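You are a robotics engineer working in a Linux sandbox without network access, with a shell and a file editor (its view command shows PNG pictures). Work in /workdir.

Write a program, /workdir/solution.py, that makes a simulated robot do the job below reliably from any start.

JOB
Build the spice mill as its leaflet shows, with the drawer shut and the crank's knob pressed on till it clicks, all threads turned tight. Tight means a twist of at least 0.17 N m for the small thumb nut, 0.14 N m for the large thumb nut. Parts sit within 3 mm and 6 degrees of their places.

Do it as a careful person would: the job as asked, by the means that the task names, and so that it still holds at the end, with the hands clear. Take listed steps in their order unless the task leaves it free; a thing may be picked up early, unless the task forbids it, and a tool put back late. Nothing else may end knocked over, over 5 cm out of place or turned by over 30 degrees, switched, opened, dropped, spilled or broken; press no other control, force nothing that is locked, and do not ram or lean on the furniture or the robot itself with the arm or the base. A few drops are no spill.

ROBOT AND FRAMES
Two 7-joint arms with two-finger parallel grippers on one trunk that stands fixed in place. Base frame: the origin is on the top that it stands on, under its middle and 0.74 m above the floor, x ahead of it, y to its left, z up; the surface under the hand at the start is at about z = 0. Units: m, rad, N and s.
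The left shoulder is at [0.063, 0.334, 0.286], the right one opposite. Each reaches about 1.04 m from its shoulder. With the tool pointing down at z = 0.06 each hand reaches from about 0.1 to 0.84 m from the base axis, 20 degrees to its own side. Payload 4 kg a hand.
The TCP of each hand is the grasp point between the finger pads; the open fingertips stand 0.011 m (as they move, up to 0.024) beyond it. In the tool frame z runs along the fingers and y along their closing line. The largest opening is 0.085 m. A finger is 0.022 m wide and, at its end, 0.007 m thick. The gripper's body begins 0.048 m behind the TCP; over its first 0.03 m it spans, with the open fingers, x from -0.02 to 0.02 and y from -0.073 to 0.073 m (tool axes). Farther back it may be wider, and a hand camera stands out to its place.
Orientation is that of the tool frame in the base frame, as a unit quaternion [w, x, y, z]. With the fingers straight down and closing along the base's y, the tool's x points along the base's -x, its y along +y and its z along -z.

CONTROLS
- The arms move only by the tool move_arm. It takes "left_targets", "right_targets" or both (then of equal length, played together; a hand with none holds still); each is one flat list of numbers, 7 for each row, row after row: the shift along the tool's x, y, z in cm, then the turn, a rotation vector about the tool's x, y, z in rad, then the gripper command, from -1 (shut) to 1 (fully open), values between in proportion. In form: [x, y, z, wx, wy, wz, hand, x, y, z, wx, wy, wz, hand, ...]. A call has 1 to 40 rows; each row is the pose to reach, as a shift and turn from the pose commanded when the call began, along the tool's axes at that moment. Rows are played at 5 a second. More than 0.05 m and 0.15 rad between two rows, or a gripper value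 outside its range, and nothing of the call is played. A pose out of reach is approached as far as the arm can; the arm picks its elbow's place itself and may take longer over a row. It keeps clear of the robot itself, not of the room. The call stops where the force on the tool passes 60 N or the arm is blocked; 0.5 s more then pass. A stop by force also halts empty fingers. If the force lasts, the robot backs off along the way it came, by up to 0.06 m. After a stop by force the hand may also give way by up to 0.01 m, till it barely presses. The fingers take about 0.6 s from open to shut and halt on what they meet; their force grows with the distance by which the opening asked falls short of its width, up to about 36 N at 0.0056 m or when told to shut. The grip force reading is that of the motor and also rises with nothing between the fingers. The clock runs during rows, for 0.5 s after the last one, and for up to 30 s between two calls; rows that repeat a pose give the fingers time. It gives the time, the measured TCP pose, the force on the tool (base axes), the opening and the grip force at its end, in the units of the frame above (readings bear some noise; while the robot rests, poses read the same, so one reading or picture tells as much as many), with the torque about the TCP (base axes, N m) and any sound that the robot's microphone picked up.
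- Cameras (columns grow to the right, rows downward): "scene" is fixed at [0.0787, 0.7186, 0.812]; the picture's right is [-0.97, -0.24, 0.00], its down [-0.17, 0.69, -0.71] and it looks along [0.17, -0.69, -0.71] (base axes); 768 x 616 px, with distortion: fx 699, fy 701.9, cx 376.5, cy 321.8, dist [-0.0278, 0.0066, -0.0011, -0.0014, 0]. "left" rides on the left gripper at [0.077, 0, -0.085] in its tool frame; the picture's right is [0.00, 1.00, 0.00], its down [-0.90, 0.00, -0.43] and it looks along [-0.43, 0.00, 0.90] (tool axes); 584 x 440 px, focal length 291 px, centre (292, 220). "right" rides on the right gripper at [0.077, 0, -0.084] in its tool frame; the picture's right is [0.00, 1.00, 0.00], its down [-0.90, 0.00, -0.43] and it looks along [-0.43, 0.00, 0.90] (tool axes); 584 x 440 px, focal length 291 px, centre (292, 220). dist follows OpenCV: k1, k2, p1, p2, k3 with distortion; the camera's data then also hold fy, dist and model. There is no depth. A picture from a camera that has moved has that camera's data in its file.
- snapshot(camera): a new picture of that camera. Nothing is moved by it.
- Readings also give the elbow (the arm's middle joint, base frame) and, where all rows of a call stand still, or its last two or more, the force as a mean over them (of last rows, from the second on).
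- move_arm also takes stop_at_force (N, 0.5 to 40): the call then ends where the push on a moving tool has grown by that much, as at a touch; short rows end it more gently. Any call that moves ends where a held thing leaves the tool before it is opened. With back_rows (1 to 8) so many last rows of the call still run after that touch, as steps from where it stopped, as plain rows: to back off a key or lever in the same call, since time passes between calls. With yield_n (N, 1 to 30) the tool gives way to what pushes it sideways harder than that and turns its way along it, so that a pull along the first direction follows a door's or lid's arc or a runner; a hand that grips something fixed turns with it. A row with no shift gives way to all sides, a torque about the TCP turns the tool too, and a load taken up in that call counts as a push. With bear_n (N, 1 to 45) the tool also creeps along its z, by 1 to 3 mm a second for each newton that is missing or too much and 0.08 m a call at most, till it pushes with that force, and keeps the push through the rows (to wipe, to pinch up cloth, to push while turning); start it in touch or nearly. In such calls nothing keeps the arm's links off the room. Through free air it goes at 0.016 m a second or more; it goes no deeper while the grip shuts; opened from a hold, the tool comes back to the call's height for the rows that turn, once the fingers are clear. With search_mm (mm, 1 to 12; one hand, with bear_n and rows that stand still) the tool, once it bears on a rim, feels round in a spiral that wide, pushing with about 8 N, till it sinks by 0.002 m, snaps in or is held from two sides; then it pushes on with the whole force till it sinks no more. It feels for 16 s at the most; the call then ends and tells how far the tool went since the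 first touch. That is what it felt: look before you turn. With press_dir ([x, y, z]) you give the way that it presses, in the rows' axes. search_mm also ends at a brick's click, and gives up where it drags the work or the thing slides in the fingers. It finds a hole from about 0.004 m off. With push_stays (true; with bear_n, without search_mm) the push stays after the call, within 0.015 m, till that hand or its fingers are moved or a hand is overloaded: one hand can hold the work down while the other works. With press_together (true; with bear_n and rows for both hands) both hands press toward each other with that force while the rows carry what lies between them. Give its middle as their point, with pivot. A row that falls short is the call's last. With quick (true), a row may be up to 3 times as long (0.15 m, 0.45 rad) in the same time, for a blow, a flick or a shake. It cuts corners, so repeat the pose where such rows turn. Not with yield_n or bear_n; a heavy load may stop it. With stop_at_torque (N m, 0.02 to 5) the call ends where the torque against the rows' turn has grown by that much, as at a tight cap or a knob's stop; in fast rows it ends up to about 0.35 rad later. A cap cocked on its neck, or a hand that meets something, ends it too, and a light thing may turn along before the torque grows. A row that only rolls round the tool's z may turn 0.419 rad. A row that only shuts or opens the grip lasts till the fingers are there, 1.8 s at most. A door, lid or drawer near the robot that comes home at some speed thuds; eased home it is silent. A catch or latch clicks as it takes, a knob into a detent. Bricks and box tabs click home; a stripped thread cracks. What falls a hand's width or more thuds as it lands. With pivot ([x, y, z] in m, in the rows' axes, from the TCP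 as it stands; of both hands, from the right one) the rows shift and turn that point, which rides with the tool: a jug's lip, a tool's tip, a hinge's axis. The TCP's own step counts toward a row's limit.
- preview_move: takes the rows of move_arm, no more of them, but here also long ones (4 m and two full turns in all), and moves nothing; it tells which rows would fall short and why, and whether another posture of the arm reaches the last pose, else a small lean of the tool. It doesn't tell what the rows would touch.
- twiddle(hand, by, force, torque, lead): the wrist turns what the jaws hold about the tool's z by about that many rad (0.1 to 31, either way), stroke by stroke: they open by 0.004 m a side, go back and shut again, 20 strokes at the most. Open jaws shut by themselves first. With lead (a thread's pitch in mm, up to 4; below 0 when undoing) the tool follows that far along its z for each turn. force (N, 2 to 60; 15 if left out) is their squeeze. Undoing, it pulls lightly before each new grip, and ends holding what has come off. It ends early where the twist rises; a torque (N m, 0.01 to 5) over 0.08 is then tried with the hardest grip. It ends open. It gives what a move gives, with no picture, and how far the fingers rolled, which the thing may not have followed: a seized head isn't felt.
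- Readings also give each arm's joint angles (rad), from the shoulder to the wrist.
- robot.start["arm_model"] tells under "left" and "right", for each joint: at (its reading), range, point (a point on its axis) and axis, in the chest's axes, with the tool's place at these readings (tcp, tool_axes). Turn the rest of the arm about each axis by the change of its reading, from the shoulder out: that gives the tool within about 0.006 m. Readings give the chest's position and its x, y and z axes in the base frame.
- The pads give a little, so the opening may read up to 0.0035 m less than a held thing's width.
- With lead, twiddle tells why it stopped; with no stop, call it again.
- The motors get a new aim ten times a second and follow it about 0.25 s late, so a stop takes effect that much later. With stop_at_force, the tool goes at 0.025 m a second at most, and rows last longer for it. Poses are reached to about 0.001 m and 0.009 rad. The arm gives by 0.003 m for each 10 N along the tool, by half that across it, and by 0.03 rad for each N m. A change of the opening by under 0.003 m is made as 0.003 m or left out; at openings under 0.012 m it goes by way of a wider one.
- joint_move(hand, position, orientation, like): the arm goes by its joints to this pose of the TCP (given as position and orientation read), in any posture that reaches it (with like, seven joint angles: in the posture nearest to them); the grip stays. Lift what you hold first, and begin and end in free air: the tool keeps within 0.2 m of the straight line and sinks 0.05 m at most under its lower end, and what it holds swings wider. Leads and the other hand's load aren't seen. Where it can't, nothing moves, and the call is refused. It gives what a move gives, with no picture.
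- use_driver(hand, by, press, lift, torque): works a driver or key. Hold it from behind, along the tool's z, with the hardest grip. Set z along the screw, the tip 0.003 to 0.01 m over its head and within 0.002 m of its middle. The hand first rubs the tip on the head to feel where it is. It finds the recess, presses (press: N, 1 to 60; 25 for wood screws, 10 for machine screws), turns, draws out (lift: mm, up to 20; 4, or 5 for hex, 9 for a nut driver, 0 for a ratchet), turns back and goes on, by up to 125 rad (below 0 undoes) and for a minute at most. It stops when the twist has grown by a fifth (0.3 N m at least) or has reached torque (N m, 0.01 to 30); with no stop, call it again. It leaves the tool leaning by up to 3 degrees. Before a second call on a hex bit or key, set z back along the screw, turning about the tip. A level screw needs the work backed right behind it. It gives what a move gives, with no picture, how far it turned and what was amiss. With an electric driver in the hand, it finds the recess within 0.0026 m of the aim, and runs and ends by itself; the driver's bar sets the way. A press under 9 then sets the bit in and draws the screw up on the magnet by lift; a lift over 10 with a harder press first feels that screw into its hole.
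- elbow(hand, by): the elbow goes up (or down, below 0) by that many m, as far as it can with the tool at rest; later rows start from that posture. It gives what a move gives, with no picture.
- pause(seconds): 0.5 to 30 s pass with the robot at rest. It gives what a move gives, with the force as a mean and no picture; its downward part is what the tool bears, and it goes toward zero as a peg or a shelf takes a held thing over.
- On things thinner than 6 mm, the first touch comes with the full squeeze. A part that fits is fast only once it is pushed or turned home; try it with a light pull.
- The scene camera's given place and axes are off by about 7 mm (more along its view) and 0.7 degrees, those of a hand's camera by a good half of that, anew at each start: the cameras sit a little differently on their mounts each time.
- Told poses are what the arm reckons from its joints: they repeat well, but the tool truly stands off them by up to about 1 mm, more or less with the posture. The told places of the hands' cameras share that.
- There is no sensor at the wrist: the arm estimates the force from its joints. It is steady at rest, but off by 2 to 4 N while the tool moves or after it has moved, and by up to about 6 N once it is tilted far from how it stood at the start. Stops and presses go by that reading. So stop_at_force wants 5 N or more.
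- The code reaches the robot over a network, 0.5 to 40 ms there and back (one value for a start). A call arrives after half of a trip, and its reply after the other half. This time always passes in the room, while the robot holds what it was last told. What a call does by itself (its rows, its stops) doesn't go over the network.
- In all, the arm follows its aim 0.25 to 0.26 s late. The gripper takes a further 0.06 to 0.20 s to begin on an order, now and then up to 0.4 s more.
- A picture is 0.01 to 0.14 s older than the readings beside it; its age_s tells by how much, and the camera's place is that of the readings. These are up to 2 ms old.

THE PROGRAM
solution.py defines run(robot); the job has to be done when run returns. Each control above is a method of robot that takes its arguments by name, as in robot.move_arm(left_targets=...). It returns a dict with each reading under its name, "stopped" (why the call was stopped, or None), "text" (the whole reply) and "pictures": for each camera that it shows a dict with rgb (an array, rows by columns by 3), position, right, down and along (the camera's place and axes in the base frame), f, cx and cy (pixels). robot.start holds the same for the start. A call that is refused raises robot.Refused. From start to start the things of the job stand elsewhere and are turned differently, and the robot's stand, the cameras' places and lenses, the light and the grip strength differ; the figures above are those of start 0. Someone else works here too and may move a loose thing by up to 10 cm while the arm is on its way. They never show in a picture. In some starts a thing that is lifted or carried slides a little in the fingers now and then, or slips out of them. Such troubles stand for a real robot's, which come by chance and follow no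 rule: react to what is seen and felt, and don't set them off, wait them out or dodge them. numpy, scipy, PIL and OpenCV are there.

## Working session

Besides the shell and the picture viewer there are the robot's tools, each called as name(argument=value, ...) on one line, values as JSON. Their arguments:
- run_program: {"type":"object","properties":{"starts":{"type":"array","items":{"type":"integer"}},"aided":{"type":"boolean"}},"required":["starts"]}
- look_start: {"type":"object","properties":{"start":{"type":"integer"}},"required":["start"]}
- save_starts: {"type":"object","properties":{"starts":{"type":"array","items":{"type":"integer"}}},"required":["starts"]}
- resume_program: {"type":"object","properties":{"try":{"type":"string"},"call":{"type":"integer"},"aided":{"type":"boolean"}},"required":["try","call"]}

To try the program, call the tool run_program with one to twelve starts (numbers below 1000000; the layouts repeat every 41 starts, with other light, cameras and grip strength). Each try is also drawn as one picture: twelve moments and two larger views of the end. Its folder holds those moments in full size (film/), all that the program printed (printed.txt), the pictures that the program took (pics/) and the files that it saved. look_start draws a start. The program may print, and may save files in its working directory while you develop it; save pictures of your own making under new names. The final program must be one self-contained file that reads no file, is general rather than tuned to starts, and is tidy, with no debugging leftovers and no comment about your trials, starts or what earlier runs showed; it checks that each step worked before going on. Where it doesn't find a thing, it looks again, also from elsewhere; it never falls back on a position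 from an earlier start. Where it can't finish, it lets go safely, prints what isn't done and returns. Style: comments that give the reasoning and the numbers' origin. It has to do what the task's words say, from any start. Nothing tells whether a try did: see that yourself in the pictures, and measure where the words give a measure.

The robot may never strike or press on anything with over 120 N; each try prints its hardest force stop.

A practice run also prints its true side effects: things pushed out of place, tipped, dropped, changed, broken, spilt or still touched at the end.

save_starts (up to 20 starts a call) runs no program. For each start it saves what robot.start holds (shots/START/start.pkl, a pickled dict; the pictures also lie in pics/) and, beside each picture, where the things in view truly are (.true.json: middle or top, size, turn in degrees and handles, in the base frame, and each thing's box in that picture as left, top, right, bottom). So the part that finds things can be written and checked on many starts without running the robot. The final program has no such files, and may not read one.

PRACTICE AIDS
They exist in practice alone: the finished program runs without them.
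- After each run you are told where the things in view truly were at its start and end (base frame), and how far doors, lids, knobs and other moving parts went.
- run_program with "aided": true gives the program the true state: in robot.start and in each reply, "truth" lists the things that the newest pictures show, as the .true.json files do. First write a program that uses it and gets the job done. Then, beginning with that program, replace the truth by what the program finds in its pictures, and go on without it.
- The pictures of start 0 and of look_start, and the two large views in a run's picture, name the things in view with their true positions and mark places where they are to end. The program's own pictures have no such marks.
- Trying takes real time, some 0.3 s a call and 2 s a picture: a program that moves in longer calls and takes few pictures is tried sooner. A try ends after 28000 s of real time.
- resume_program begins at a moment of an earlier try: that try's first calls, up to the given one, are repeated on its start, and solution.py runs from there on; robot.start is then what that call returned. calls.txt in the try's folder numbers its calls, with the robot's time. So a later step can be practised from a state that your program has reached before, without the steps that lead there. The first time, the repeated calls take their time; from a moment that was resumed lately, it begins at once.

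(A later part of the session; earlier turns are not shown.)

```bash
cd /workdir; cat src/50_plan.py src/60_arm.py
```

```text
# ---------------------------------------------------------------- reach
# The right arm does all the work. Its link lengths are those of robot.start['arm_model'].

SHOULDER = vec(0.06, -0.33, 0.286)
UPPER_ARM, FOREARM, HAND = 0.421, 0.314, 0.31


def posture(tool, shoulder=SHOULDER):
    """The joint angles that reach a pose with the elbow up; None if one is near its end.

    The wrist also has to stay off the shoulder's axis, and may be nearly straight only while it
    isn't twisted: else joints would whirl. Swung past 1.47 rad, the arm would near the mast.
    """
    reach = tool.p - HAND * tool.R[:, 2] - shoulder
    out, span = np.hypot(*reach[:2]), norm(reach)
    swing = np.arctan2(reach[1], reach[0])
    if not (0.252 < span < 0.72 and out > 0.14 and (swing < 1.47 or out < 0.24)):
        return None
    bend = np.arccos((span ** 2 - UPPER_ARM ** 2 - FOREARM ** 2) / (2 * UPPER_ARM * FOREARM))
    lift = np.arctan2(out, reach[2]) - np.arctan2(FOREARM * np.sin(bend),
                                                  UPPER_ARM + FOREARM * np.cos(bend))
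    wrist = (rot_z(swing) @ rot_y(lift + bend)).T @ tool.R
    twist, tip = -np.arctan2(wrist[1, 2], wrist[0, 2]), np.arccos(np.clip(wrist[2, 2], -1, 1))
    roll = np.arctan2(wrist[2, 1], wrist[2, 0])
    if abs(twist) < np.clip(6 * tip, 0.3, 2.2) and 0.03 < tip < 1.95 and abs(roll) < 2.92:
        return vec(swing, lift, 0, bend, twist, tip, roll)
    return None


def reachable(poses):
    return all(posture(tool) is not None for tool in poses)


def glide(a, b, step=0.04, long_way=False):
    """Poses from a to b, a row apart; a level closing line stays level."""
    angles = angles_of(a)
    turn = wrap(angles_of(b) - angles)
    turn[0] -= long_way * np.copysign(2 * PI, turn[0])
    n = int(max(norm(b.p - a.p) / step, norm(turn) / 0.13) - 0.01) + 1
    return [tool_pose(a.p + s * (b.p - a.p), *(angles + s * turn)) for s in np.arange(1, n + 1) / n]


def upright(tool):
    return tool_pose(tool.p, tool.yaw)


def hub(scene, tool, hang=0.0):
    """The nearest pose over the table's open middle, where the hand may turn and cross.

    It is clear of the arms' columns, the leaflet and the counter, and so high that a load which
    hangs `hang` under the TCP passes 4 cm over the finished mill.
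    """
    x = np.clip(tool.p[0], 0.28, 0.45)
    side = np.sqrt(0.56 ** 2 - (x - SHOULDER[0]) ** 2)
    y = np.clip(tool.p[1], max(scene.counter + 0.12, SHOULDER[1] - side), SHOULDER[1] + side)
    # A leaning hand has its wrist farther out, and may have to come nearer to the shoulder.
    hubs = [Pose((x, SHOULDER[1] + share * (y - SHOULDER[1]), max(0.29, 0.25 + hang)), tool.R)
            for share in (1, 0.85, 0.7, 0.5)]
    return next((pose for pose in hubs if reachable([pose])), hubs[0])


def ways_up(scene, tool, hang=0.0):
    """Ways to the hub, best first: straight up as far as the arm's reach allows, then over.

    Each begins at the top of its rise. A step aside there leads round a column.
    """
    top = hub(scene, tool, hang)
    for aside, height in itertools.product((0, -0.05, 0.05), (0.2, 0.14, 0.09, 0.05, 0.02)):
        risen = tool.at_height(min(tool.p[2] + height, top.p[2]))
        via = risen.shifted((0, aside, 0))
        path = [risen] + bool(aside) * glide(risen, via) + glide(via, top)
        if reachable(glide(tool, risen) + path):
            yield path


# ---------------------------------------------------------------- room to move

NEAR = 12 * MM      # what is farther off than this doesn't count


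class Obstacle:
    """A convex body with all that lies under it: a hand clear of that can also come from above."""

    def __init__(self, points, owner=None):
        shadow = np.vstack([points, points * (1, 1, 0) - UP])
        self.planes, self.owner = Solid(shadow).planes, owner
        self.low, self.high = shadow.min(0) - NEAR, shadow.max(0) + NEAR

    def clearance(self, points):
        points = points[points[:, 2] < self.high[2]]
        points = points[((points > self.low) & (points < self.high)).all(1)]
        return (points @ self.planes[:, :3].T + self.planes[:, 3]).max(1).min(initial=NEAR)


def furniture(scene):
    """The robot's own columns and camera mast, the wall, the counter and what stands on it."""
    wall, counter = scene.wall / MM, scene.counter / MM
    return [circle(50, 700, 60, -330), circle(60, 900, 60, 330), circle(55, 110), circle(30, 900),
            box((wall, 2000), (-2000, 2000), [900]), box((-500, 2000), (-2000, counter), [172]),
            box((-500, 2000), (-2000, counter - 60), [420])]


class Grasp:
    """A pose at which the jaws close on a part, and how the part then sits in the hand."""

    def __init__(self, hold, at, floor, yaw, lean, aside, part_pose):
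        # A leaning pad dips one corner. That corner goes to `floor`, and the point `aside` from
        # the tip's middle toward it goes over `at`, so that a low part is still well covered.
        tool = tool_pose((0, 0, 0), yaw, lean)
        anchor = tool(vec(-np.sign(lean) * aside, 0, fingertip(hold.width)))
        height = floor + (PAD_HALF - aside) * abs(np.sin(lean))
        self.hold, self.tool = hold, tool.shifted(vec(at[0], at[1], height) - anchor)
        self.held = self.tool.inverse() * part_pose


LEANS = (0, 0.25, -0.25, 0.45, -0.45, 0.65, -0.65, 0.8, -0.8)


def grasps(kind, pose):
    """All ways to take a part that rests at `pose`."""
    bottom, axis = pose(kind.points)[:, 2].min(), pose.R[:, 2]
    if axis[2] > 0.9:
        return [Grasp(hold, pose(hold.at), bottom + hold.floor, yaw, lean,
                      min(6, 14 * abs(lean)) * MM, pose)
                for hold in kind.holds for lean in LEANS
                for yaw in (headings(24) if hold.sides is None else pose.yaw + hold.sides)]
    lying, found = axis[2] > -0.9, []
    yaws = np.arctan2(axis[1], axis[0]) + headings(2) if lying else headings(24)
    for reading in [pose] + kind.reversible * [pose * Pose(kind.height * UP, rot_y(PI))]:
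        at = reading(kind.waist.at)
        floor = max(bottom + kind.waist.floor, at[2] - PAD_HALF)
        found += [Grasp(kind.waist, at, floor, yaw, lean, min(11 if lying else 6, 14 * abs(lean)) * MM,
                        reading) for yaw in yaws for lean in LEANS + (0.92, -0.92)]
    # In a tight spot, a lying part is taken at any angle; the jaws turn it straight as they close.
    at = pose(kind.middle)
    for yaw in yaws[0] + headings(12) if lying else ():
        width = np.ptp(pose(kind.points) @ heading(yaw + PI / 2)) / MM
        hold = Hold(width, 0, spare=4, rough=True)
        found += [Grasp(hold, at, max(bottom + 1.5 * MM, at[2] - under), yaw, lean, min(6, 14 * abs(lean)) * MM, pose)
                  for lean in LEANS for under in (PAD_HALF, 4 * MM) if width < 70]
    return found


class Move:
    """A plan to take a part by `grasp` to the pose `goal`, on a seat or on the table."""

    def __init__(self, part, grasp, goal, seat, cost, blockers):
        self.part, self.grasp, self.goal, self.seat = part, grasp, goal, seat
        self.cost, self.blockers = cost, blockers
        self.way_in = self.way_over = None

    @property
    def tool(self):
        return self.goal * self.grasp.held.inverse()


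class Planner:
    """Weighs the ways to move one part among all the other things."""

    BLOCKED = 10    # the cost of a loose part that would have to be put aside first

    def __init__(self, scene, part=None):
        self.scene, self.part, self.known, self.ways = scene, part, {}, {}
        self.obstacles = [Obstacle(body, thing) for thing in scene.things(part) for body in thing.bodies]
        self.obstacles += [Obstacle(body) for body in furniture(scene)]
        self.obstacles += [Obstacle(stray, 'stray') for stray in scene.strays]
        self.lows, self.highs = np.array([(o.low, o.high) for o in self.obstacles]).transpose(1, 0, 2)
        self.mill = [scene.mill] + [p for p in scene.parts if p.state == Part.MOUNTED]
        self.loose = scene.loose(part)

    def near(self, points):
        """(owner, clearance) of each obstacle near these points."""
        close = ((self.lows < points.max(0)) & (self.highs > points.min(0))).all(1)
        return [(o.owner, o.clearance(points)) for o in itertools.compress(self.obstacles, close)]

    def judge(self, spares):
        """(cost, loose parts in the way) from (owner, room to spare) pairs."""
        blockers = {owner for owner, spare in spares if spare < 0 and owner in self.loose}
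        if any(spare < 0 and owner not in blockers and owner != 'stray' for owner, spare in spares):
            return np.inf, set()
        tightness = max((np.clip(1 - spare / (8 * MM), 0, 2) for _, spare in spares), default=0)
        return tightness + self.BLOCKED * len(blockers), blockers

    def hand_cost(self, tool, gap):
        """What it costs to have the hand here: (cost, loose parts in the way)."""
        key = (gap, *(tool.p / MM).round(), *tool.R.round(2).flat)
            self.known[key] = np.inf, set()
            joints, hand = posture(tool), gripper(gap)
            body = tool(hand.body)
            if joints is not None and body[:, 2].min() > 8 * MM:
                # The fingers have to work close to the mill, whose place is known best.
                spares = [(owner, room - 2 * MM * (owner not in self.mill))
                          for owner, room in self.near(tool(hand.fingers))]
                spares += [(owner, room - 3 * MM) for owner, room in self.near(body)]
                cost, blockers = self.judge(spares)
                strain = 2 * max(abs(joints[6]) - 2.6, 0) + 2 * max(0.5 - joints[5], 0)
                # With the camera on the low side, it sees things at a grazing angle.
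                lean = 0.5 * tilt_of(tool) + 0.3 * max(-lean_of(tool), 0)
                self.known[key] = cost + strain + lean, blockers

    def load_cost(self, pose):
        """What it costs to have the part here, leaving out the mill on which it is to go."""
        return self.judge([(owner, room - 2 * MM) for owner, room in self.near(pose(self.part.kind.filling))
                           if owner not in self.mill])

    def clear(self, tools, points):
        """Whether points that ride with the tool pass everything by 6 mm along a path."""
        return all(room > 6 * MM or owner == 'stray'
                   for tool in tools for owner, room in self.near(tool(points)))

    def way_up(self, tool, points, hang=0.0):
        """The best of the `ways_up` on which these points are clear, or None."""
        return next((path for path in ways_up(self.scene, tool, hang) if self.clear(path[1:], points)), None)

    def way_in(self, tool, gap):
        """The poses from an upright hand at the hub down to over `tool`, or None."""
        path = self.way_up(tool, gripper(gap).points)
        turn = path and glide(path[-1], upright(path[-1]))
        return (path + turn)[::-1] if path and reachable(turn) else None

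    def route(self, move):
        """Fill in the move's paths; says whether there are any."""
        grasp, load = move.grasp, move.grasp.held(self.part.kind.filling)
        points = np.vstack([gripper(grasp.hold.width).points, load])
        hang = max(-(load @ tool.R[2]).min() for tool in (grasp.tool, move.tool))
        if grasp not in self.ways:
            self.ways[grasp] = self.way_in(grasp.tool, grasp.hold.opening)
        move.way_in = self.ways[grasp]
        out = move.way_in and self.way_up(grasp.tool, points, hang)
        back = out and self.way_up(move.tool, points, hang)
        for long_way in (False, True) if back else ():
            across = glide(out[-1], back[-1], long_way=long_way)
            if reachable(across) and self.clear(across, points):
                move.way_over = out + across + back[-2::-1]
                return True
        return False

    def moves(self, goals, seat=None, pose=None):
        """The moves to one of the (pose, cost) pairs in `goals` that can be made, best first."""
        part, found = self.part, []
        stages = seat.stages if seat else lambda goal: [goal]
        loads = [self.load_cost(stages(goal)[0]) for goal, _ in goals]
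        for grasp in grasps(part.kind, pose or part.pose):
            hold, tool_at = grasp.hold, grasp.held.inverse()
            first = self.hand_cost(grasp.tool, hold.opening)
            if first[0] == np.inf:
                continue
            # A grasp that went wrong is the last to be tried again.
            shunned = 3 * sum(grasp.tool.angle_to(tool) < 0.5 for tool in part.failed)
            for (goal, extra), load in zip(goals, loads):
                tool = goal * tool_at
                if abs(tool.R[2, 1]) > 0.02 or abs(lean_of(tool)) > 1:
                    continue
                if not seat:        # a part that was stood up may have to drop the last bit
                    drop = max(0.0, 1.4 * MM - tool(gripper(hold.width).fingers)[:, 2].min())
                    goal, extra = goal.raised(drop), extra + (drop / (8 * MM) if drop < 15 * MM else np.inf)
                elif not seat.allows(grasp, tool):
                    continue
                costs = [first, load] + [self.hand_cost(at * tool_at, hold.opening) for at in stages(goal)]
                cost = sum(c for c, _ in costs) + extra + hold.cost + shunned + 0.1 * abs(wrap(tool.yaw - grasp.tool.yaw))
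                if cost < np.inf:
                    found.append(Move(part, grasp, goal, seat, cost, set().union(*(b for _, b in costs))))
        return filter(self.route, sorted(found, key=lambda move: move.cost)[:300])

    def to_seat(self, seat, pose=None):
        return next(self.moves([(goal, 0) for goal in seat.goals(self.scene)], seat, pose), None)

    def free_places(self, shun):
        """The roomiest places on the table within easy reach, away from the points `shun`."""
        scene = self.scene
        places = level_shifts(0.36, 0.02) + scene.mill.pose.p
        out = norm((places - SHOULDER)[:, :2])
        places = places[(np.abs(places[:, 0] - 0.36) < 0.16) & (out > 0.3) & (out < 0.6)
                        & (places[:, 1] > scene.counter + 0.1)]
        room = np.min([(places @ o.planes[:, :3].T + o.planes[:, 3]).max(1) for o in self.obstacles], axis=0)
        room = np.minimum(room, norm((places[:, None] - np.array(shun))[..., :2]).min(1) - 0.06)
        found = []
        while len(found) < 3:
            found.append(places[room.argmax()])
            room[norm(places - found[-1]) < 0.08] = -1
        return found

    def to_table(self, seat, shun):
        """The best move to a free place; best of all one from where the part can go on its seat."""
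        kind = self.part.kind
        goals = [(Pose(place, rot_z(yaw)) * kind.resting(tilt), 0.2 * rank + abs(tilt - kind.tilts[0]))
                 for rank, place in enumerate(self.free_places(shun))
                 for tilt in kind.tilts for yaw in headings(12) + self.part.pose.yaw]
        tried = []
        for move in self.moves(goals):
            goal = move.goal
            axis = 0 if kind.turns else 2       # only this axis tells two poses apart
            if not any(norm(goal.p - m.goal.p) < 0.02 and goal.R[:, axis] @ m.goal.R[:, axis] > 0.8 for m in tried):
                tried.append(move)
                onward = self.to_seat(seat, goal) if seat else move
                if onward and onward.blockers <= move.blockers or len(tried) == 12:
                    return move
        return tried[0] if tried else None


# ---------------------------------------------------------------- the arm

class Mishap(Exception):
    """Something went wrong that another try may put right."""


class Slip(Mishap):
    """The part has left the fingers."""


def hand_pose(reply, hand):
    w, x, y, z = reply[hand + '_orientation']
    return Pose(reply[hand + '_position'], Rotation.from_quat([x, y, z, w]).as_matrix())


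def joint_target(tool, joints):
    """The arguments of joint_move for a pose and a posture."""
    x, y, z, w = Rotation.from_matrix(tool.R).as_quat().tolist()
    return {'position': tool.p.tolist(), 'orientation': [w, x, y, z], 'like': joints.tolist()}


class Arm:
    """The right arm. Rows count from the commanded pose, which `aim` keeps track of."""

    def __init__(self, robot):
        self.robot, self.reply = robot, robot.start
        self.aim, self.opening, self.heard = self.pose, 0.085, ''

    @property
    def pose(self):
        return hand_pose(self.reply, 'right')

    @property
    def gap(self):
        return self.reply['right_finger_gap']

    @property
    def joints(self):
        return self.reply['right_joint angles']

    def call(self, control, **arguments):
        """Use one of the robot's controls; gives why it stopped, or an empty string."""
        try:
            self.reply = getattr(self.robot, control)(**arguments)
        except self.robot.Refused as refusal:
            raise Mishap(f'{control} was refused: {refusal}') from refusal
        self.aim = self.pose
        self.heard += str(self.reply.get('heard') or '')
        stopped = self.reply['stopped'] or ''
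        if 'left the tool' in stopped or 'shut on nothing' in stopped:
            raise Slip(stopped)
        return stopped

    def picture(self):
        return self.robot.snapshot(camera='right')['pictures']['right']

    def follow(self, poses, **options):
        """Play poses as rows, in as few calls as will do; says whether a touch ended them."""
        while poses:
            start, back = self.aim, self.aim.inverse()
            # A rotation vector is ambiguous near half a turn, so a call stays under that.
            n = next((i for i, pose in enumerate(poses[:40]) if start.angle_to(pose) > 2.5), 40)
            part, poses = poses[:max(n, 1)], poses[max(n, 1):]
            rows = [np.r_[100 * step.p, rot_vector(step.R), self.opening / 0.0425 - 1]
                    for step in (back * pose for pose in part)]
            stopped = self.call('move_arm', right_targets=np.ravel(rows).tolist(), **options)
            if 'as much as was asked' in stopped:
                # The aim now lies on the rows' line, as far along as the tool got.
                nearest = min(part, key=lambda pose: norm(pose.p - self.pose.p))
                along = part[-1].p - ([start] + part)[-2].p
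                along /= norm(along) + 1e-9
                self.aim = nearest.shifted(along * (along @ (self.pose.p - nearest.p)))
                return True
            if 'bear_n' not in options:
                if stopped:
                    raise Mishap(stopped)
                self.aim = part[-1]
        return False

    def move(self, poses):
        """Go through free air. Counting from the measured pose takes out what error there is."""
        for way in (poses, poses[-1:]):
            self.aim = self.pose
            rows = [row for a, b in zip([self.aim] + way, way) for row in glide(a, b)]
            self.follow(rows + rows[-1:])
            if self.is_at(poses[-1]):
                return
        raise Mishap('the hand fell short')

    def is_at(self, tool):
        return norm(self.pose.p - tool.p) < 3.5 * MM and self.pose.angle_to(tool) < 0.03

    def feel(self, goal, force):
        """Go straight to `goal`, the last 6 mm slowly; says whether something stopped the hand."""
        along = goal.p - self.aim.p
        near = goal.shifted(-along * min(1, 6 * MM / (norm(along) + 1e-9)))
        return self.follow(glide(self.aim, near, 5 * MM) + glide(near, goal, 1.5 * MM), stop_at_force=force)

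    def bear_down(self, force, poses=None, **options):
        """Creep down until the hand pushes with this force, while it stands or goes through poses."""
        self.aim = self.pose
        down = (-UP @ self.aim.R).tolist()
        self.follow(poses or [self.aim] * 8, bear_n=force, press_dir=down, **options)

    def stir(self):
        """Bear down lightly and wobble twice round, to slide a part off a ledge on its rod."""
        here = self.pose
        rounds = [here.turned(0.012 * np.cross(heading(a), UP)).shifted(MM * heading(a))
                  for a in np.arange(1, 17) * PI / 4]
        self.bear_down(7, rounds + [here])

    def push_to(self, goal):
        """Push toward `goal` with up to 45 N, for which the aim has to lead the hand by 15 mm."""
        if not self.follow(glide(self.aim, goal.raised(-15 * MM), 1.5 * MM), stop_at_force=40):
            self.follow([self.pose])    # ease off, or the hand would lunge when it lets go

    def screw(self, by, torque, pitch):
        """Turn on what is between the jaws; says whether the twist rose to `torque`."""
        stopped = self.call('twiddle', hand='right', by=by, force=15, torque=torque, lead=pitch)
        return 'torque asked for' in stopped

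    def jaws(self, opening):
        self.opening = opening
        self.follow([self.aim])

    def jump(self, tool):
        """Take the empty hand from one hub to another by its joints.

        Rows let the elbow wander off over time; this brings it back up.
        """
        try:
            self.call('joint_move', hand='right', **joint_target(tool, posture(tool)))
        except Mishap:
            pass        # then rows have to do
        if not self.is_at(tool):
            ways = [glide(self.pose, tool, long_way=long_way) for long_way in (False, True)]
            self.move(min(ways, key=lambda way: sum(posture(pose) is None for pose in way)))

    def park_the_other(self):
        """Swing the left arm out to the left, clear of the work and of the right arm."""
        for place, yaw in (((0.25, 0.6, 0.45), 0), ((0.12, 0.66, 0.45), 2.14), ((0.3, 0.6, 0.42), PI)):
            tool = tool_pose(place, yaw)
            try:
                self.call('joint_move', hand='left', **joint_target(tool, posture(tool, SHOULDER * (1, -1, 1))))
            except Mishap:
                continue
            if norm(hand_pose(self.reply, 'left').p - tool.p) < 0.05:
                return
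        raise Trouble('the left arm can not be moved out of the way')
```

```bash
cd /workdir; cat src/70_job.py
```

```text
# ---------------------------------------------------------------- the job

class Job:
    """Builds the mill, one seat after the other."""

    TRIES = 12          # moves for one seat, those that only make room included
    LOOK = 0.06         # how far over a grasp the hand stops for a picture

    def __init__(self, robot):
        self.arm, self.scene = Arm(robot), Scene()
        self.move = None            # the move under way
        self.held = None            # the part's pose in the tool frame while it is in the hand
        self.seated, self.finished = {}, []

    def build(self):
        self.look_round()
        for seat in SEATS:
            if isinstance(seat, KnobSeat):
                self.persist(self.sight_crank, seat)
            self.persist(self.place, seat)
            self.persist(self.secure, seat)
            self.finished.append(seat)
        self.retreat()

    def persist(self, step, seat):
        """Repeat a step until it says that it is done, recovering from what goes wrong."""
        last = 'too much was in the way'
        for _ in range(self.TRIES):
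            try:
                self.recover()
                if step(seat):
                    return
            except Mishap as mishap:
                last = mishap
                self.note(mishap)
        raise Trouble(f'the {seat.kind.name} did not go on: {last}')

    # ---- looking

    def look(self):
        return View(self.arm.picture(), self.scene.camera, self.arm.gap)

    def look_from(self, x, y, yaw, z=0.3):
        """A picture with the hand upright and wide open, as near to this pose as it can stand."""
        out = vec(x, y, 0) - SHOULDER * (1, 1, 0)
        farthest = np.sqrt(0.7 ** 2 - (z + HAND - SHOULDER[2]) ** 2)
        place = SHOULDER * (1, 1, 0) + out / norm(out) * np.clip(norm(out), 0.2, farthest) + z * UP
        stands = (tool_pose(place, yaw + turn) for turn in (0, 0.15, -0.15, 0.3, -0.3))
        self.arm.jaws(0.085)
        self.arm.jump(next(tool for tool in stands if reachable([tool])))
        return self.look()

    def survey(self, turn=0.0):
        """Six pictures that cover the table: three that look ahead and three that look back."""
        y = self.scene.mill.pose.p[1]
        stands = [(0.48, 0.25, 0), (0.49, 0, 0), (0.47, -0.22, 0),
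                  (0.25, -0.25, PI), (0.25, 0, PI), (0.24, 0.27, PI)]
        return [self.look_from(x, y + aside, yaw + turn) for x, aside, yaw in stands]

    def look_round(self):
        """Find the mill, calibrate the camera on it, and find the room and the parts."""
        arm, scene = self.arm, self.scene
        arm.park_the_other()
        arm.jaws(0.085)
        views = [self.look()]
        for yaw in (0.6, -0.6, PI / 2, -PI / 2):
            if scene.find_mill(views[-1]):
                break
            views = [self.look_from(0.32, -0.28, yaw, z=0.42)]
        if not (scene.mill or scene.find_mill(views[-1])):
            raise Trouble('the mill is not to be seen')
        # The hand may start over the counter: it stays high until it is over the mill.
        views.append(self.look_from(*scene.mill.pose.p[:2], np.copysign(0.5, -arm.joints[6]), z=0.42))
        for turn in (0, 0.5):
            views += self.survey(turn)
            if scene.calibrate(views) and scene.find_room(views):
                break
        else:
            raise Trouble('the mill and its surroundings can not be made out')
        for part in scene.parts:
            scene.locate(part, None, views, scene.zone(LAID_OUT))
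        scene.find_strays(views)

    def hunt(self, part, seat):
        """Look for a lost part: round its last place from three sides, then all over the table."""
        scene, views = self.scene, []
        zone = scene.zone(LAID_OUT + 0.12)      # it may have been moved by 10 cm
        if part.pose:
            near = [np.clip((at - 0.17, at + 0.17), *ends) for at, ends in zip(part.middle, zone)]
            turn = -np.copysign(PI / 2, self.arm.joints[6])     # away from the wrist's nearer end
            for yaw in self.arm.pose.yaw + turn * np.arange(3):
                x, y, _ = part.middle - 0.08 * heading(yaw)
                x, y = np.clip(x, 0.22, 0.49), max(y, scene.counter + 0.13)
                views.append(self.look_from(x, y, yaw))
                if len(views) > 1 and scene.locate(part, seat, views, near):
                    return True
        part.fell = True
        for turn in (0.3, -0.6):
            views += self.survey(turn)
            if scene.locate(part, seat, views, zone):
                return True
            part.not_at = []    # it may just have been hidden from the closer look
        return False

    # ---- putting a part on its seat

    def place(self, seat):
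        """Make one move toward having a part on this seat; says whether it is there now."""
        for part in self.scene.parts:
            # One that isn't needed yet may still turn up, once the table is emptier.
            if part.state == Part.LOST and (part.kind is seat.kind or not part.missed):
                part.missed = not self.hunt(part, seat)
                if part.kind is seat.kind and not part.missed and self.take_as_seated(part, seat):
                    return True
        self.carry_out(self.next_move(seat))
        return seat in self.seated

    def next_move(self, seat):
        """The move to the seat if it is free, else the move that makes it possible."""
        scene = self.scene
        parts = [part for part in scene.loose() if part.kind is seat.kind]
        if not parts:
            raise Trouble(f'the {seat.kind.name} is not to be found')
        direct = sorted(filter(None, (Planner(scene, part).to_seat(seat) for part in parts)),
                        key=lambda move: move.cost)
        if direct and not direct[0].blockers:
            return direct[0]
        return self.way_out([p for move in direct[:1] for p in scene.parts if p in move.blockers], parts, seat)

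    def way_out(self, blockers, wanted=(), seat=None):
        """A move that puts one of these parts on a free place, or else one that is in their way."""
        scene, queue = self.scene, [*blockers, *wanted]
        shun = [scene.mill.pose((x, 0, 0)) for x in (0, -0.08, -0.14)]
        for part in queue:
            move = Planner(scene, part).to_table(seat if part in wanted else None,
                                                 shun + [p.middle for p in wanted if p is not part])
            if move and not move.blockers:
                return move
            queue += [p for p in scene.parts if move and p in move.blockers and p not in queue]
        part = queue[0]     # perhaps it was mistaken, or is gone by now
        part.state = Part.LOST
        part.not_at.append(part.middle)
        raise Mishap(f'there is no way to take the {part.kind.name}')

    def carry_out(self, move):
        self.move = move
        if self.pick(move):
            self.arm.move(move.way_over)
            if not move.seat:
                self.set_down(move.goal)
            elif isinstance(move.seat, DrawerSeat):
                self.slide_in(move.seat, move.goal)
            else:
                self.thread_on(move.seat, move.goal)

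    def pick(self, move):
        """Take the part after a close look; says no if that look showed it to be elsewhere."""
        arm, scene, part, grasp = self.arm, self.scene, move.part, move.grasp
        arm.jump(move.way_in[0])
        arm.opening = grasp.hold.opening
        above = grasp.tool.at_height(min(grasp.tool.p[2] + self.LOOK, move.way_in[-1].p[2]))
        arm.move(move.way_in + glide(move.way_in[-1], above))
        view = self.look()
        scene.review(view, part)
        quality, pose = scene.refit(part, [view])
        if quality < SEEN:
            part.state = Part.LOST
            part.not_at.append(part.middle)
            part.failed.append(grasp.tool)
            return False
        if part.kind.turns == 0 and abs(pose.R[2, 2]) > 0.9:
            pose = Pose(pose.p, part.pose.R)
        tool, part.pose = pose * part.pose.inverse() * grasp.tool, pose
        arm.move([tool.at_height(above.p[2])])
        if arm.feel(tool, 10):
            raise Mishap('the fingers met something on their way down')
        arm.jaws(0)
        if not grasp.hold.least < arm.gap < grasp.hold.width + 1.5 * MM:
            raise Mishap('the jaws did not close on the part as they should')
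        part.state, self.held = Part.HELD, arm.pose.inverse() * tool * grasp.held
        self.held.p[1] = grasp.held.p[1]        # the jaws have centred it
        self.lift(0.02)
        return True

    def lift(self, height):
        self.arm.follow(glide(self.arm.aim, self.arm.aim.raised(height), 0.01))

    def holding(self):
        """The held part's pose now."""
        if self.arm.gap < self.move.grasp.hold.least:
            raise Slip('the jaws are empty')
        return self.arm.pose * self.held

    def take_aim(self, goal):
        """Hover with the part at `goal` and look at it and the mill in the same picture.

        That shows whether the part has slid in the fingers, and by how much the arm's reckoning
        is off here. Gives the shift by which to correct places on the mill.
        """
        scene, kind = self.scene, self.move.part.kind
        self.arm.move([goal * self.held.inverse()])
        view, pose = self.look(), self.holding()
        # A part that looks 0.3 mm smaller than its model seems farther off. So the fit may move
        # it along the line of sight, but only the rest of its shift is believed.
        side, sight = view.tool.R[:, 1], pose(kind.middle) - view.eye.p
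        ways = np.array([3 * MM * UP, MM * np.cross(side, UP), 0.2 * MM * side,
                         0.3 * MM / kind.radius * sight])
        free = freedoms(ways, [0.03 * side] + [0.02 * UP] * bool(kind.turns))
        slides = -UP * np.arange(-2 * MM, 10 * MM, MM)[:, None]
        slid = pose.shifted(slides[scan(kind, pose, slides, [view], [view.open]).argmax()])
        fits = [fit(kind, start, [view], scene.things(), free, (3, 2, 1.5)) for start in (pose, slid)]
        qualities = [match(kind, found, [view], scene.things())[0] for found in fits]
        if max(qualities) > SEEN:
            found = fits[1] if qualities[1] > qualities[0] + 0.05 else fits[0]
            shares = (found(kind.middle) - pose(kind.middle)) @ np.linalg.pinv(ways)
            pose = found.shifted(-shares[3] * ways[3])
            self.held = view.tool.inverse() * pose
        mill = fit(MILL, scene.mill.pose, [view], scene.things(scene.mill) + [Thing(kind, pose)],
                   freedoms(0.5 * MM * np.eye(3)), (2.5, 2, 1.5))
        return mill.p - scene.mill.pose.p

    def feed(self, seat, goal):
        """Move the held part on to `goal`: slowly where it can catch, feeling round if it does.

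        Says whether something stopped it in the last stretch.
        """
        arm, start, way = self.arm, self.arm.aim, seat.way(self.scene)
        catches = seat.catches - seat.short

        def left():
            return (goal.p - self.holding().p) @ way

        def tool(distance):
            return aim.shifted(-way * distance) * self.held.inverse()

        aim, retries = goal, list(seat.retries)
        for _ in range(len(retries) + 2 * len(catches)):
            touched = arm.follow([tool(d) for d in feeding_steps(left(), catches)], stop_at_force=7)
            caught = left()
            if caught < min(4 * MM, catches.min() / 2):
                return touched
            if seat.spiral(caught):
                arm.bear_down(9, search_mm=seat.spiral(caught))
                if caught - left() < 1.5 * MM:
                    arm.stir()
            if caught - left() > 1.5 * MM:      # past it: go on where the part has found its way
                aim = aim.shifted(self.holding().p + way * left() - aim.p)
            elif caught < seat.snug:
                return True
            elif retries:       # back over the last catch, and offer it a little differently
                aim = goal * retries.pop(0)
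                back = 4 * MM + max(left(), min(catches[catches > left() - 3 * MM], default=0))
                arm.move([arm.pose.shifted(way * (left() - back)), tool(back)])
            else:
                break
        arm.follow(glide(arm.aim, start, 0.01))
        raise Mishap(f'the {seat.kind.name} stays caught')

    def thread_on(self, seat, goal):
        """Lower the held part over its rod, stud or pin, and let it go there."""
        arm = self.arm
        goal = goal.shifted(self.take_aim(goal.raised(seat.hover())))
        if self.feed(seat, goal.raised(seat.short)) and seat.snug:
            arm.push_to(arm.aim.raised(goal.p[2] - self.holding().p[2] - 2 * MM))
        if seat.kind is CRANK:      # it went on as the square stood, and now turns that
            pose = self.holding()
            arm.move([arm.pose.turned(wrap(goal.yaw - pose.yaw) * UP, pose.p)])
        if isinstance(seat, NutSeat):
            self.start_thread(seat)
        self.let_go()
        self.check_seat(seat)

    def start_thread(self, seat):
        """Give the nut its first turn in one grip, and try it with a light pull."""
        arm = self.arm
        for _ in range(2):
            arm.bear_down(4, [arm.pose * Pose(R=rot_z(seat.FIRST_TURN / 24 * i)) for i in range(1, 13)])
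        if not arm.follow(glide(arm.aim, arm.aim.raised(6 * MM), 0.5 * MM), stop_at_force=8):
            arm.move(glide(arm.aim, self.move.tool.at_height(arm.aim.p[2] + 0.01), long_way=True))
            raise Mishap('the thread did not take')

    def slide_in(self, seat, goal):
        """Bring the drawer down in front of the mill and feed it in until it lies there by itself."""
        arm = self.arm
        goal = goal.shifted(self.take_aim(goal.raised(0.04)))
        if arm.feel(goal * self.held.inverse(), 10):
            raise Mishap('something stands in front of the mill')
        self.feed(seat, seat.stages(goal)[-1])
        arm.feel(arm.aim.raised(MM - seat.LIFT), 6)
        self.let_go()
        self.check_seat(seat)

    def set_down(self, goal):
        """Put the held part on the table."""
        tool, part = goal * self.held.inverse(), self.move.part
        self.arm.move([tool.raised(0.03)])
        if self.arm.feel(tool, 8):
            self.arm.bear_down(5)       # after a touch the hand backs off by some millimetres
        part.fell = bool(goal(part.kind.points)[:, 2].min() > 3 * MM)
        self.let_go()
        part.pose = goal.raised(-goal(part.kind.points)[:, 2].min())
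        quality, pose = self.scene.refit(part, [self.look()])
        part.state, part.pose = (Part.LOOSE, pose) if quality > SEEN else (Part.LOST, part.pose)
        part.failed, part.not_at = [], []

    def let_go(self):
        """Open the jaws and rise until the camera sees the part."""
        part = self.move.part
        if self.held:
            part.pose = self.holding()
        part.state, self.held = Part.LOST, None     # until a picture shows it
        self.arm.jaws(self.move.grasp.hold.opening)
        self.lift(0.02)
        self.arm.move([self.arm.aim.raised(0.03)])

    def check_seat(self, seat):
        """See whether the part that was just let go is on its seat."""
        part = self.move.part
        quality, pose = self.scene.along_seat(part, seat, [self.look()])
        part.fell = True
        if quality > SEEN:
            part.pose, part.state = pose, Part.LOOSE
            self.take_as_seated(part, seat)

    def take_as_seated(self, part, seat):
        """Count the part as mounted if the place where it was seen is this seat; says if it is."""
        home, way, pose = seat.pose(self.scene), seat.way(self.scene), part.pose
        short = (home.p - pose.p) @ way
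        aside = norm(home.p - pose.p - short * way)
        if aside < 3 * MM and short < seat.slack and pose.R[2, 2] > 0.99:
            part.pose, part.state = Pose(home.p, pose.R), Part.MOUNTED
            self.seated[seat] = part
        return seat in self.seated

    # ---- pushing home

    def secure(self, seat):
        if isinstance(seat, DrawerSeat):
            return self.shut_drawer(seat)
        if isinstance(seat, NutSeat):
            return self.tighten(seat)
        if isinstance(seat, KnobSeat):
            return self.press_knob(seat)
        return True

    def reach_for(self, part, tips, stances, gap=0):
        """Bring the fingertips over the first of these places, standing so that all are in reach.

        Gives the tool's poses for them, or None if something had to be put aside first.
        """
        planner, options = Planner(self.scene, part), []
        for angles in stances:
            tool = tool_pose((0, 0, 0), *angles)
            tools = [tool.shifted(tip - fingertip(gap) * tool.R[:, 2]) for tip in tips]
            costs, blockers = zip(*(planner.hand_cost(tool, gap) for tool in tools))
            options.append((sum(costs), set().union(*blockers), tools))
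        for cost, blockers, tools in sorted(options, key=lambda option: option[0]):
            path = cost < np.inf and planner.way_in(tools[0], gap)
            if path and blockers:
                self.carry_out(self.way_out([p for p in self.scene.parts if p in blockers]))
                return None
            if path:
                self.arm.jump(path[0])
                self.arm.opening = gap
                self.arm.move(path + [tools[0].raised(0.045)])
                return tools
        raise Trouble(f'there is no way to reach the {part.kind.name}')

    def shut_drawer(self, seat):
        """Push the drawer's knob with the pads' sides, gently and then firmly, until it is flush."""
        arm, scene, part = self.arm, self.scene, self.seated[seat]
        home, way = seat.pose(scene), seat.way(scene)
        shut = home(vec(-46, 0, 17) * MM) - way * PAD_HALF      # the tips pass the knob's middle by 4 mm
        stances = itertools.product(home.yaw + np.r_[spread(0.3, 0.15), PI + spread(0.3, 0.15)], [0], spread(0.8, 0.2))
        tools = self.reach_for(part, [shut - way * (seat.slack + 0.008), shut], stances)
        if not tools:
            return False
        start, end = tools
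        if arm.feel(start, 10):
            raise Mishap('something stands in front of the drawer')
        for force in (12, 25, 40):
            arm.feel(end.shifted(way * (1 + 0.3 * force) * MM), force)
            if (arm.pose.p - end.p) @ way > -3 * MM:
                break
        arm.follow(glide(arm.aim, arm.aim.shifted(-0.02 * way), 0.01))
        arm.move([arm.aim.raised(0.08)])
        arm.jaws(0.06)
        if self.standing_off(seat) > 2 * MM:
            raise Mishap('the drawer is not shut')
        return True

    def standing_off(self, seat):
        """How far a picture from here shows the part on this seat to be short of it."""
        scene, part = self.scene, self.seated[seat]
        shape = DRAWER_KNOB if part.kind is DRAWER else part.kind
        quality, pose = scene.along_seat(part, seat, [self.look()], shape)
        if quality < SEEN:
            raise Mishap(f'the {part.kind.name} is not to be seen on its seat')
        return (seat.pose(scene).p - pose.p) @ seat.way(scene)

    def tighten(self, seat):
        """Turn a nut down until the wrist feels the twist that is asked for."""
        arm, hold = self.arm, seat.kind.holds[0]
        tools = self.reach_for(self.seated[seat], [seat.pose(self.scene)(hold.floor * UP)],
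                               [[yaw] for yaw in headings(24)], hold.opening)
        if not tools:
            return False
        if arm.feel(tools[0].raised(seat.short - MM), 10):
            raise Mishap('the fingers met something on their way down')
        tight = False
        for _ in range(4):      # a call lasts a minute and makes some 15 of the 33 rad that are left
            if not tight and arm.screw(25, seat.torque, seat.pitch):
                # The wrist's feel is good to 0.05 N m, so the nut gets more and is then tried again.
                arm.screw(0.6, 1.6 * seat.torque, seat.pitch)
                tight = arm.screw(0.5, seat.torque, seat.pitch)
        self.lift(0.02)
        unwound = arm.pose * Pose(R=rot_z(0.6 * arm.joints[6]))     # from the wrist's end stop
        arm.move([unwound.at_height(tools[0].p[2] + 0.045)])
        if not tight or self.standing_off(seat) > 1.5 * MM:
            raise Mishap(f'the {seat.kind.name} is not tight')
        return True

    def sight_crank(self, seat):
        """See where the crank's pin is now: the large nut may have dragged the crank round."""
        scene = self.scene
        crank = next(part for part in scene.parts if part.kind is CRANK)
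        x, y, _ = scene.mill.pose((0, -0.05, 0))
        views = [self.look_from(x - 0.05 * np.cos(yaw), y, yaw, z=0.29) for yaw in (0, PI)]
        poses = [crank.pose.turned(yaw * UP) for yaw in spread(PI, 0.02)]
        pose = max(poses, key=lambda pose: scan(CRANK, pose, np.zeros((1, 3)), views, [v.open for v in views]))
        swing = np.r_[np.cross(UP, pose(CRANK.middle) - pose.p), UP]       # about the rod
        pose = fit(CRANK, pose, views, scene.things(crank), 0.05 * swing[None], (3, 2, 1.5))
        if match(CRANK, pose, views, scene.things(crank))[0] < SEEN:
            raise Mishap('the crank is not to be seen')
        crank.pose = Pose(crank.pose.p, pose.R)
        return True

    def press_knob(self, seat):
        """Press on the knob's top, harder and harder, until it clicks."""
        arm, part = self.arm, self.seated[seat]
        top = seat.pose(self.scene)(KNOB.height * UP)
        tools = self.reach_for(part, [top], [[yaw] for yaw in headings(24)])
        if not tools:
            return False
        arm.heard = ''
        arm.feel(tools[0].raised(-4 * MM), 6)
        for force in (20, 32, 45):
            if 'snap' not in arm.heard:
                arm.bear_down(force)
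        self.lift(0.03)
        if 'snap' not in arm.heard:
            raise Trouble('the knob does not click')
        return True

    # ---- getting out of a mishap

    def note(self, mishap):
        """Learn from what went wrong."""
        if self.move:
            part = self.move.part
            if not isinstance(mishap, Slip):
                part.failed.append(self.move.grasp.tool)
            elif self.held:
                part.pose, part.state, part.fell = self.arm.pose * self.held, Part.LOST, True
                part.not_at, self.held = [], None

    def recover(self):
        """Put a part that is still in the hand back where it came from, and go to the hub."""
        arm, move = self.arm, self.move
        if self.held:
            path = [move.grasp.tool] + move.way_over + [move.tool]
            here = min(range(len(path)), key=lambda i: norm(path[i].p - arm.pose.p) + 0.1 * path[i].angle_to(arm.pose))
            arm.move(path[max(min(here, len(path) - 2), 1):0:-1])
            self.set_down(move.grasp.tool * move.grasp.held)
            move.part.failed.append(move.grasp.tool)
        elif move and arm.opening < move.grasp.hold.opening:
            arm.jaws(move.grasp.hold.opening)
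        elif arm.gap < arm.opening - 3 * MM:    # a control that broke off has left the jaws shut
            arm.jaws(arm.opening)
        self.move = None
        self.retreat()

    def retreat(self):
        arm = self.arm
        if norm(hub(self.scene, arm.pose).p[2:] - arm.pose.p[2:]) > 0.005 or tilt_of(arm.pose) > 0.02:
            path = Planner(self.scene).way_up(arm.pose, gripper(arm.gap).points) or [arm.pose.raised(0.1)]
            arm.move(path + glide(path[-1], upright(path[-1])))


def feeding_steps(distance, catches):
    """The distances from the goal at which rows end: 5 mm apart, but 1 mm near a catch or the goal."""
    steps = []
    while distance > 0:
        ahead = min(distance - catch for catch in [*catches, 0] if distance - catch > -3 * MM)
        distance -= np.clip(ahead - 5 * MM, MM, 5 * MM)
        steps.append(distance)
    return steps + [-MM]


def run(robot):
    job = Job(robot)
    try:
        job.build()
    except (Trouble, Mishap) as trouble:
        print('Stopped:', trouble)
        print('Not done:', ', '.join(seat.kind.name for seat in SEATS if seat not in job.finished))
        with contextlib.suppress(Trouble, Mishap):
            if job.scene.counter is not None:
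                job.recover()
```

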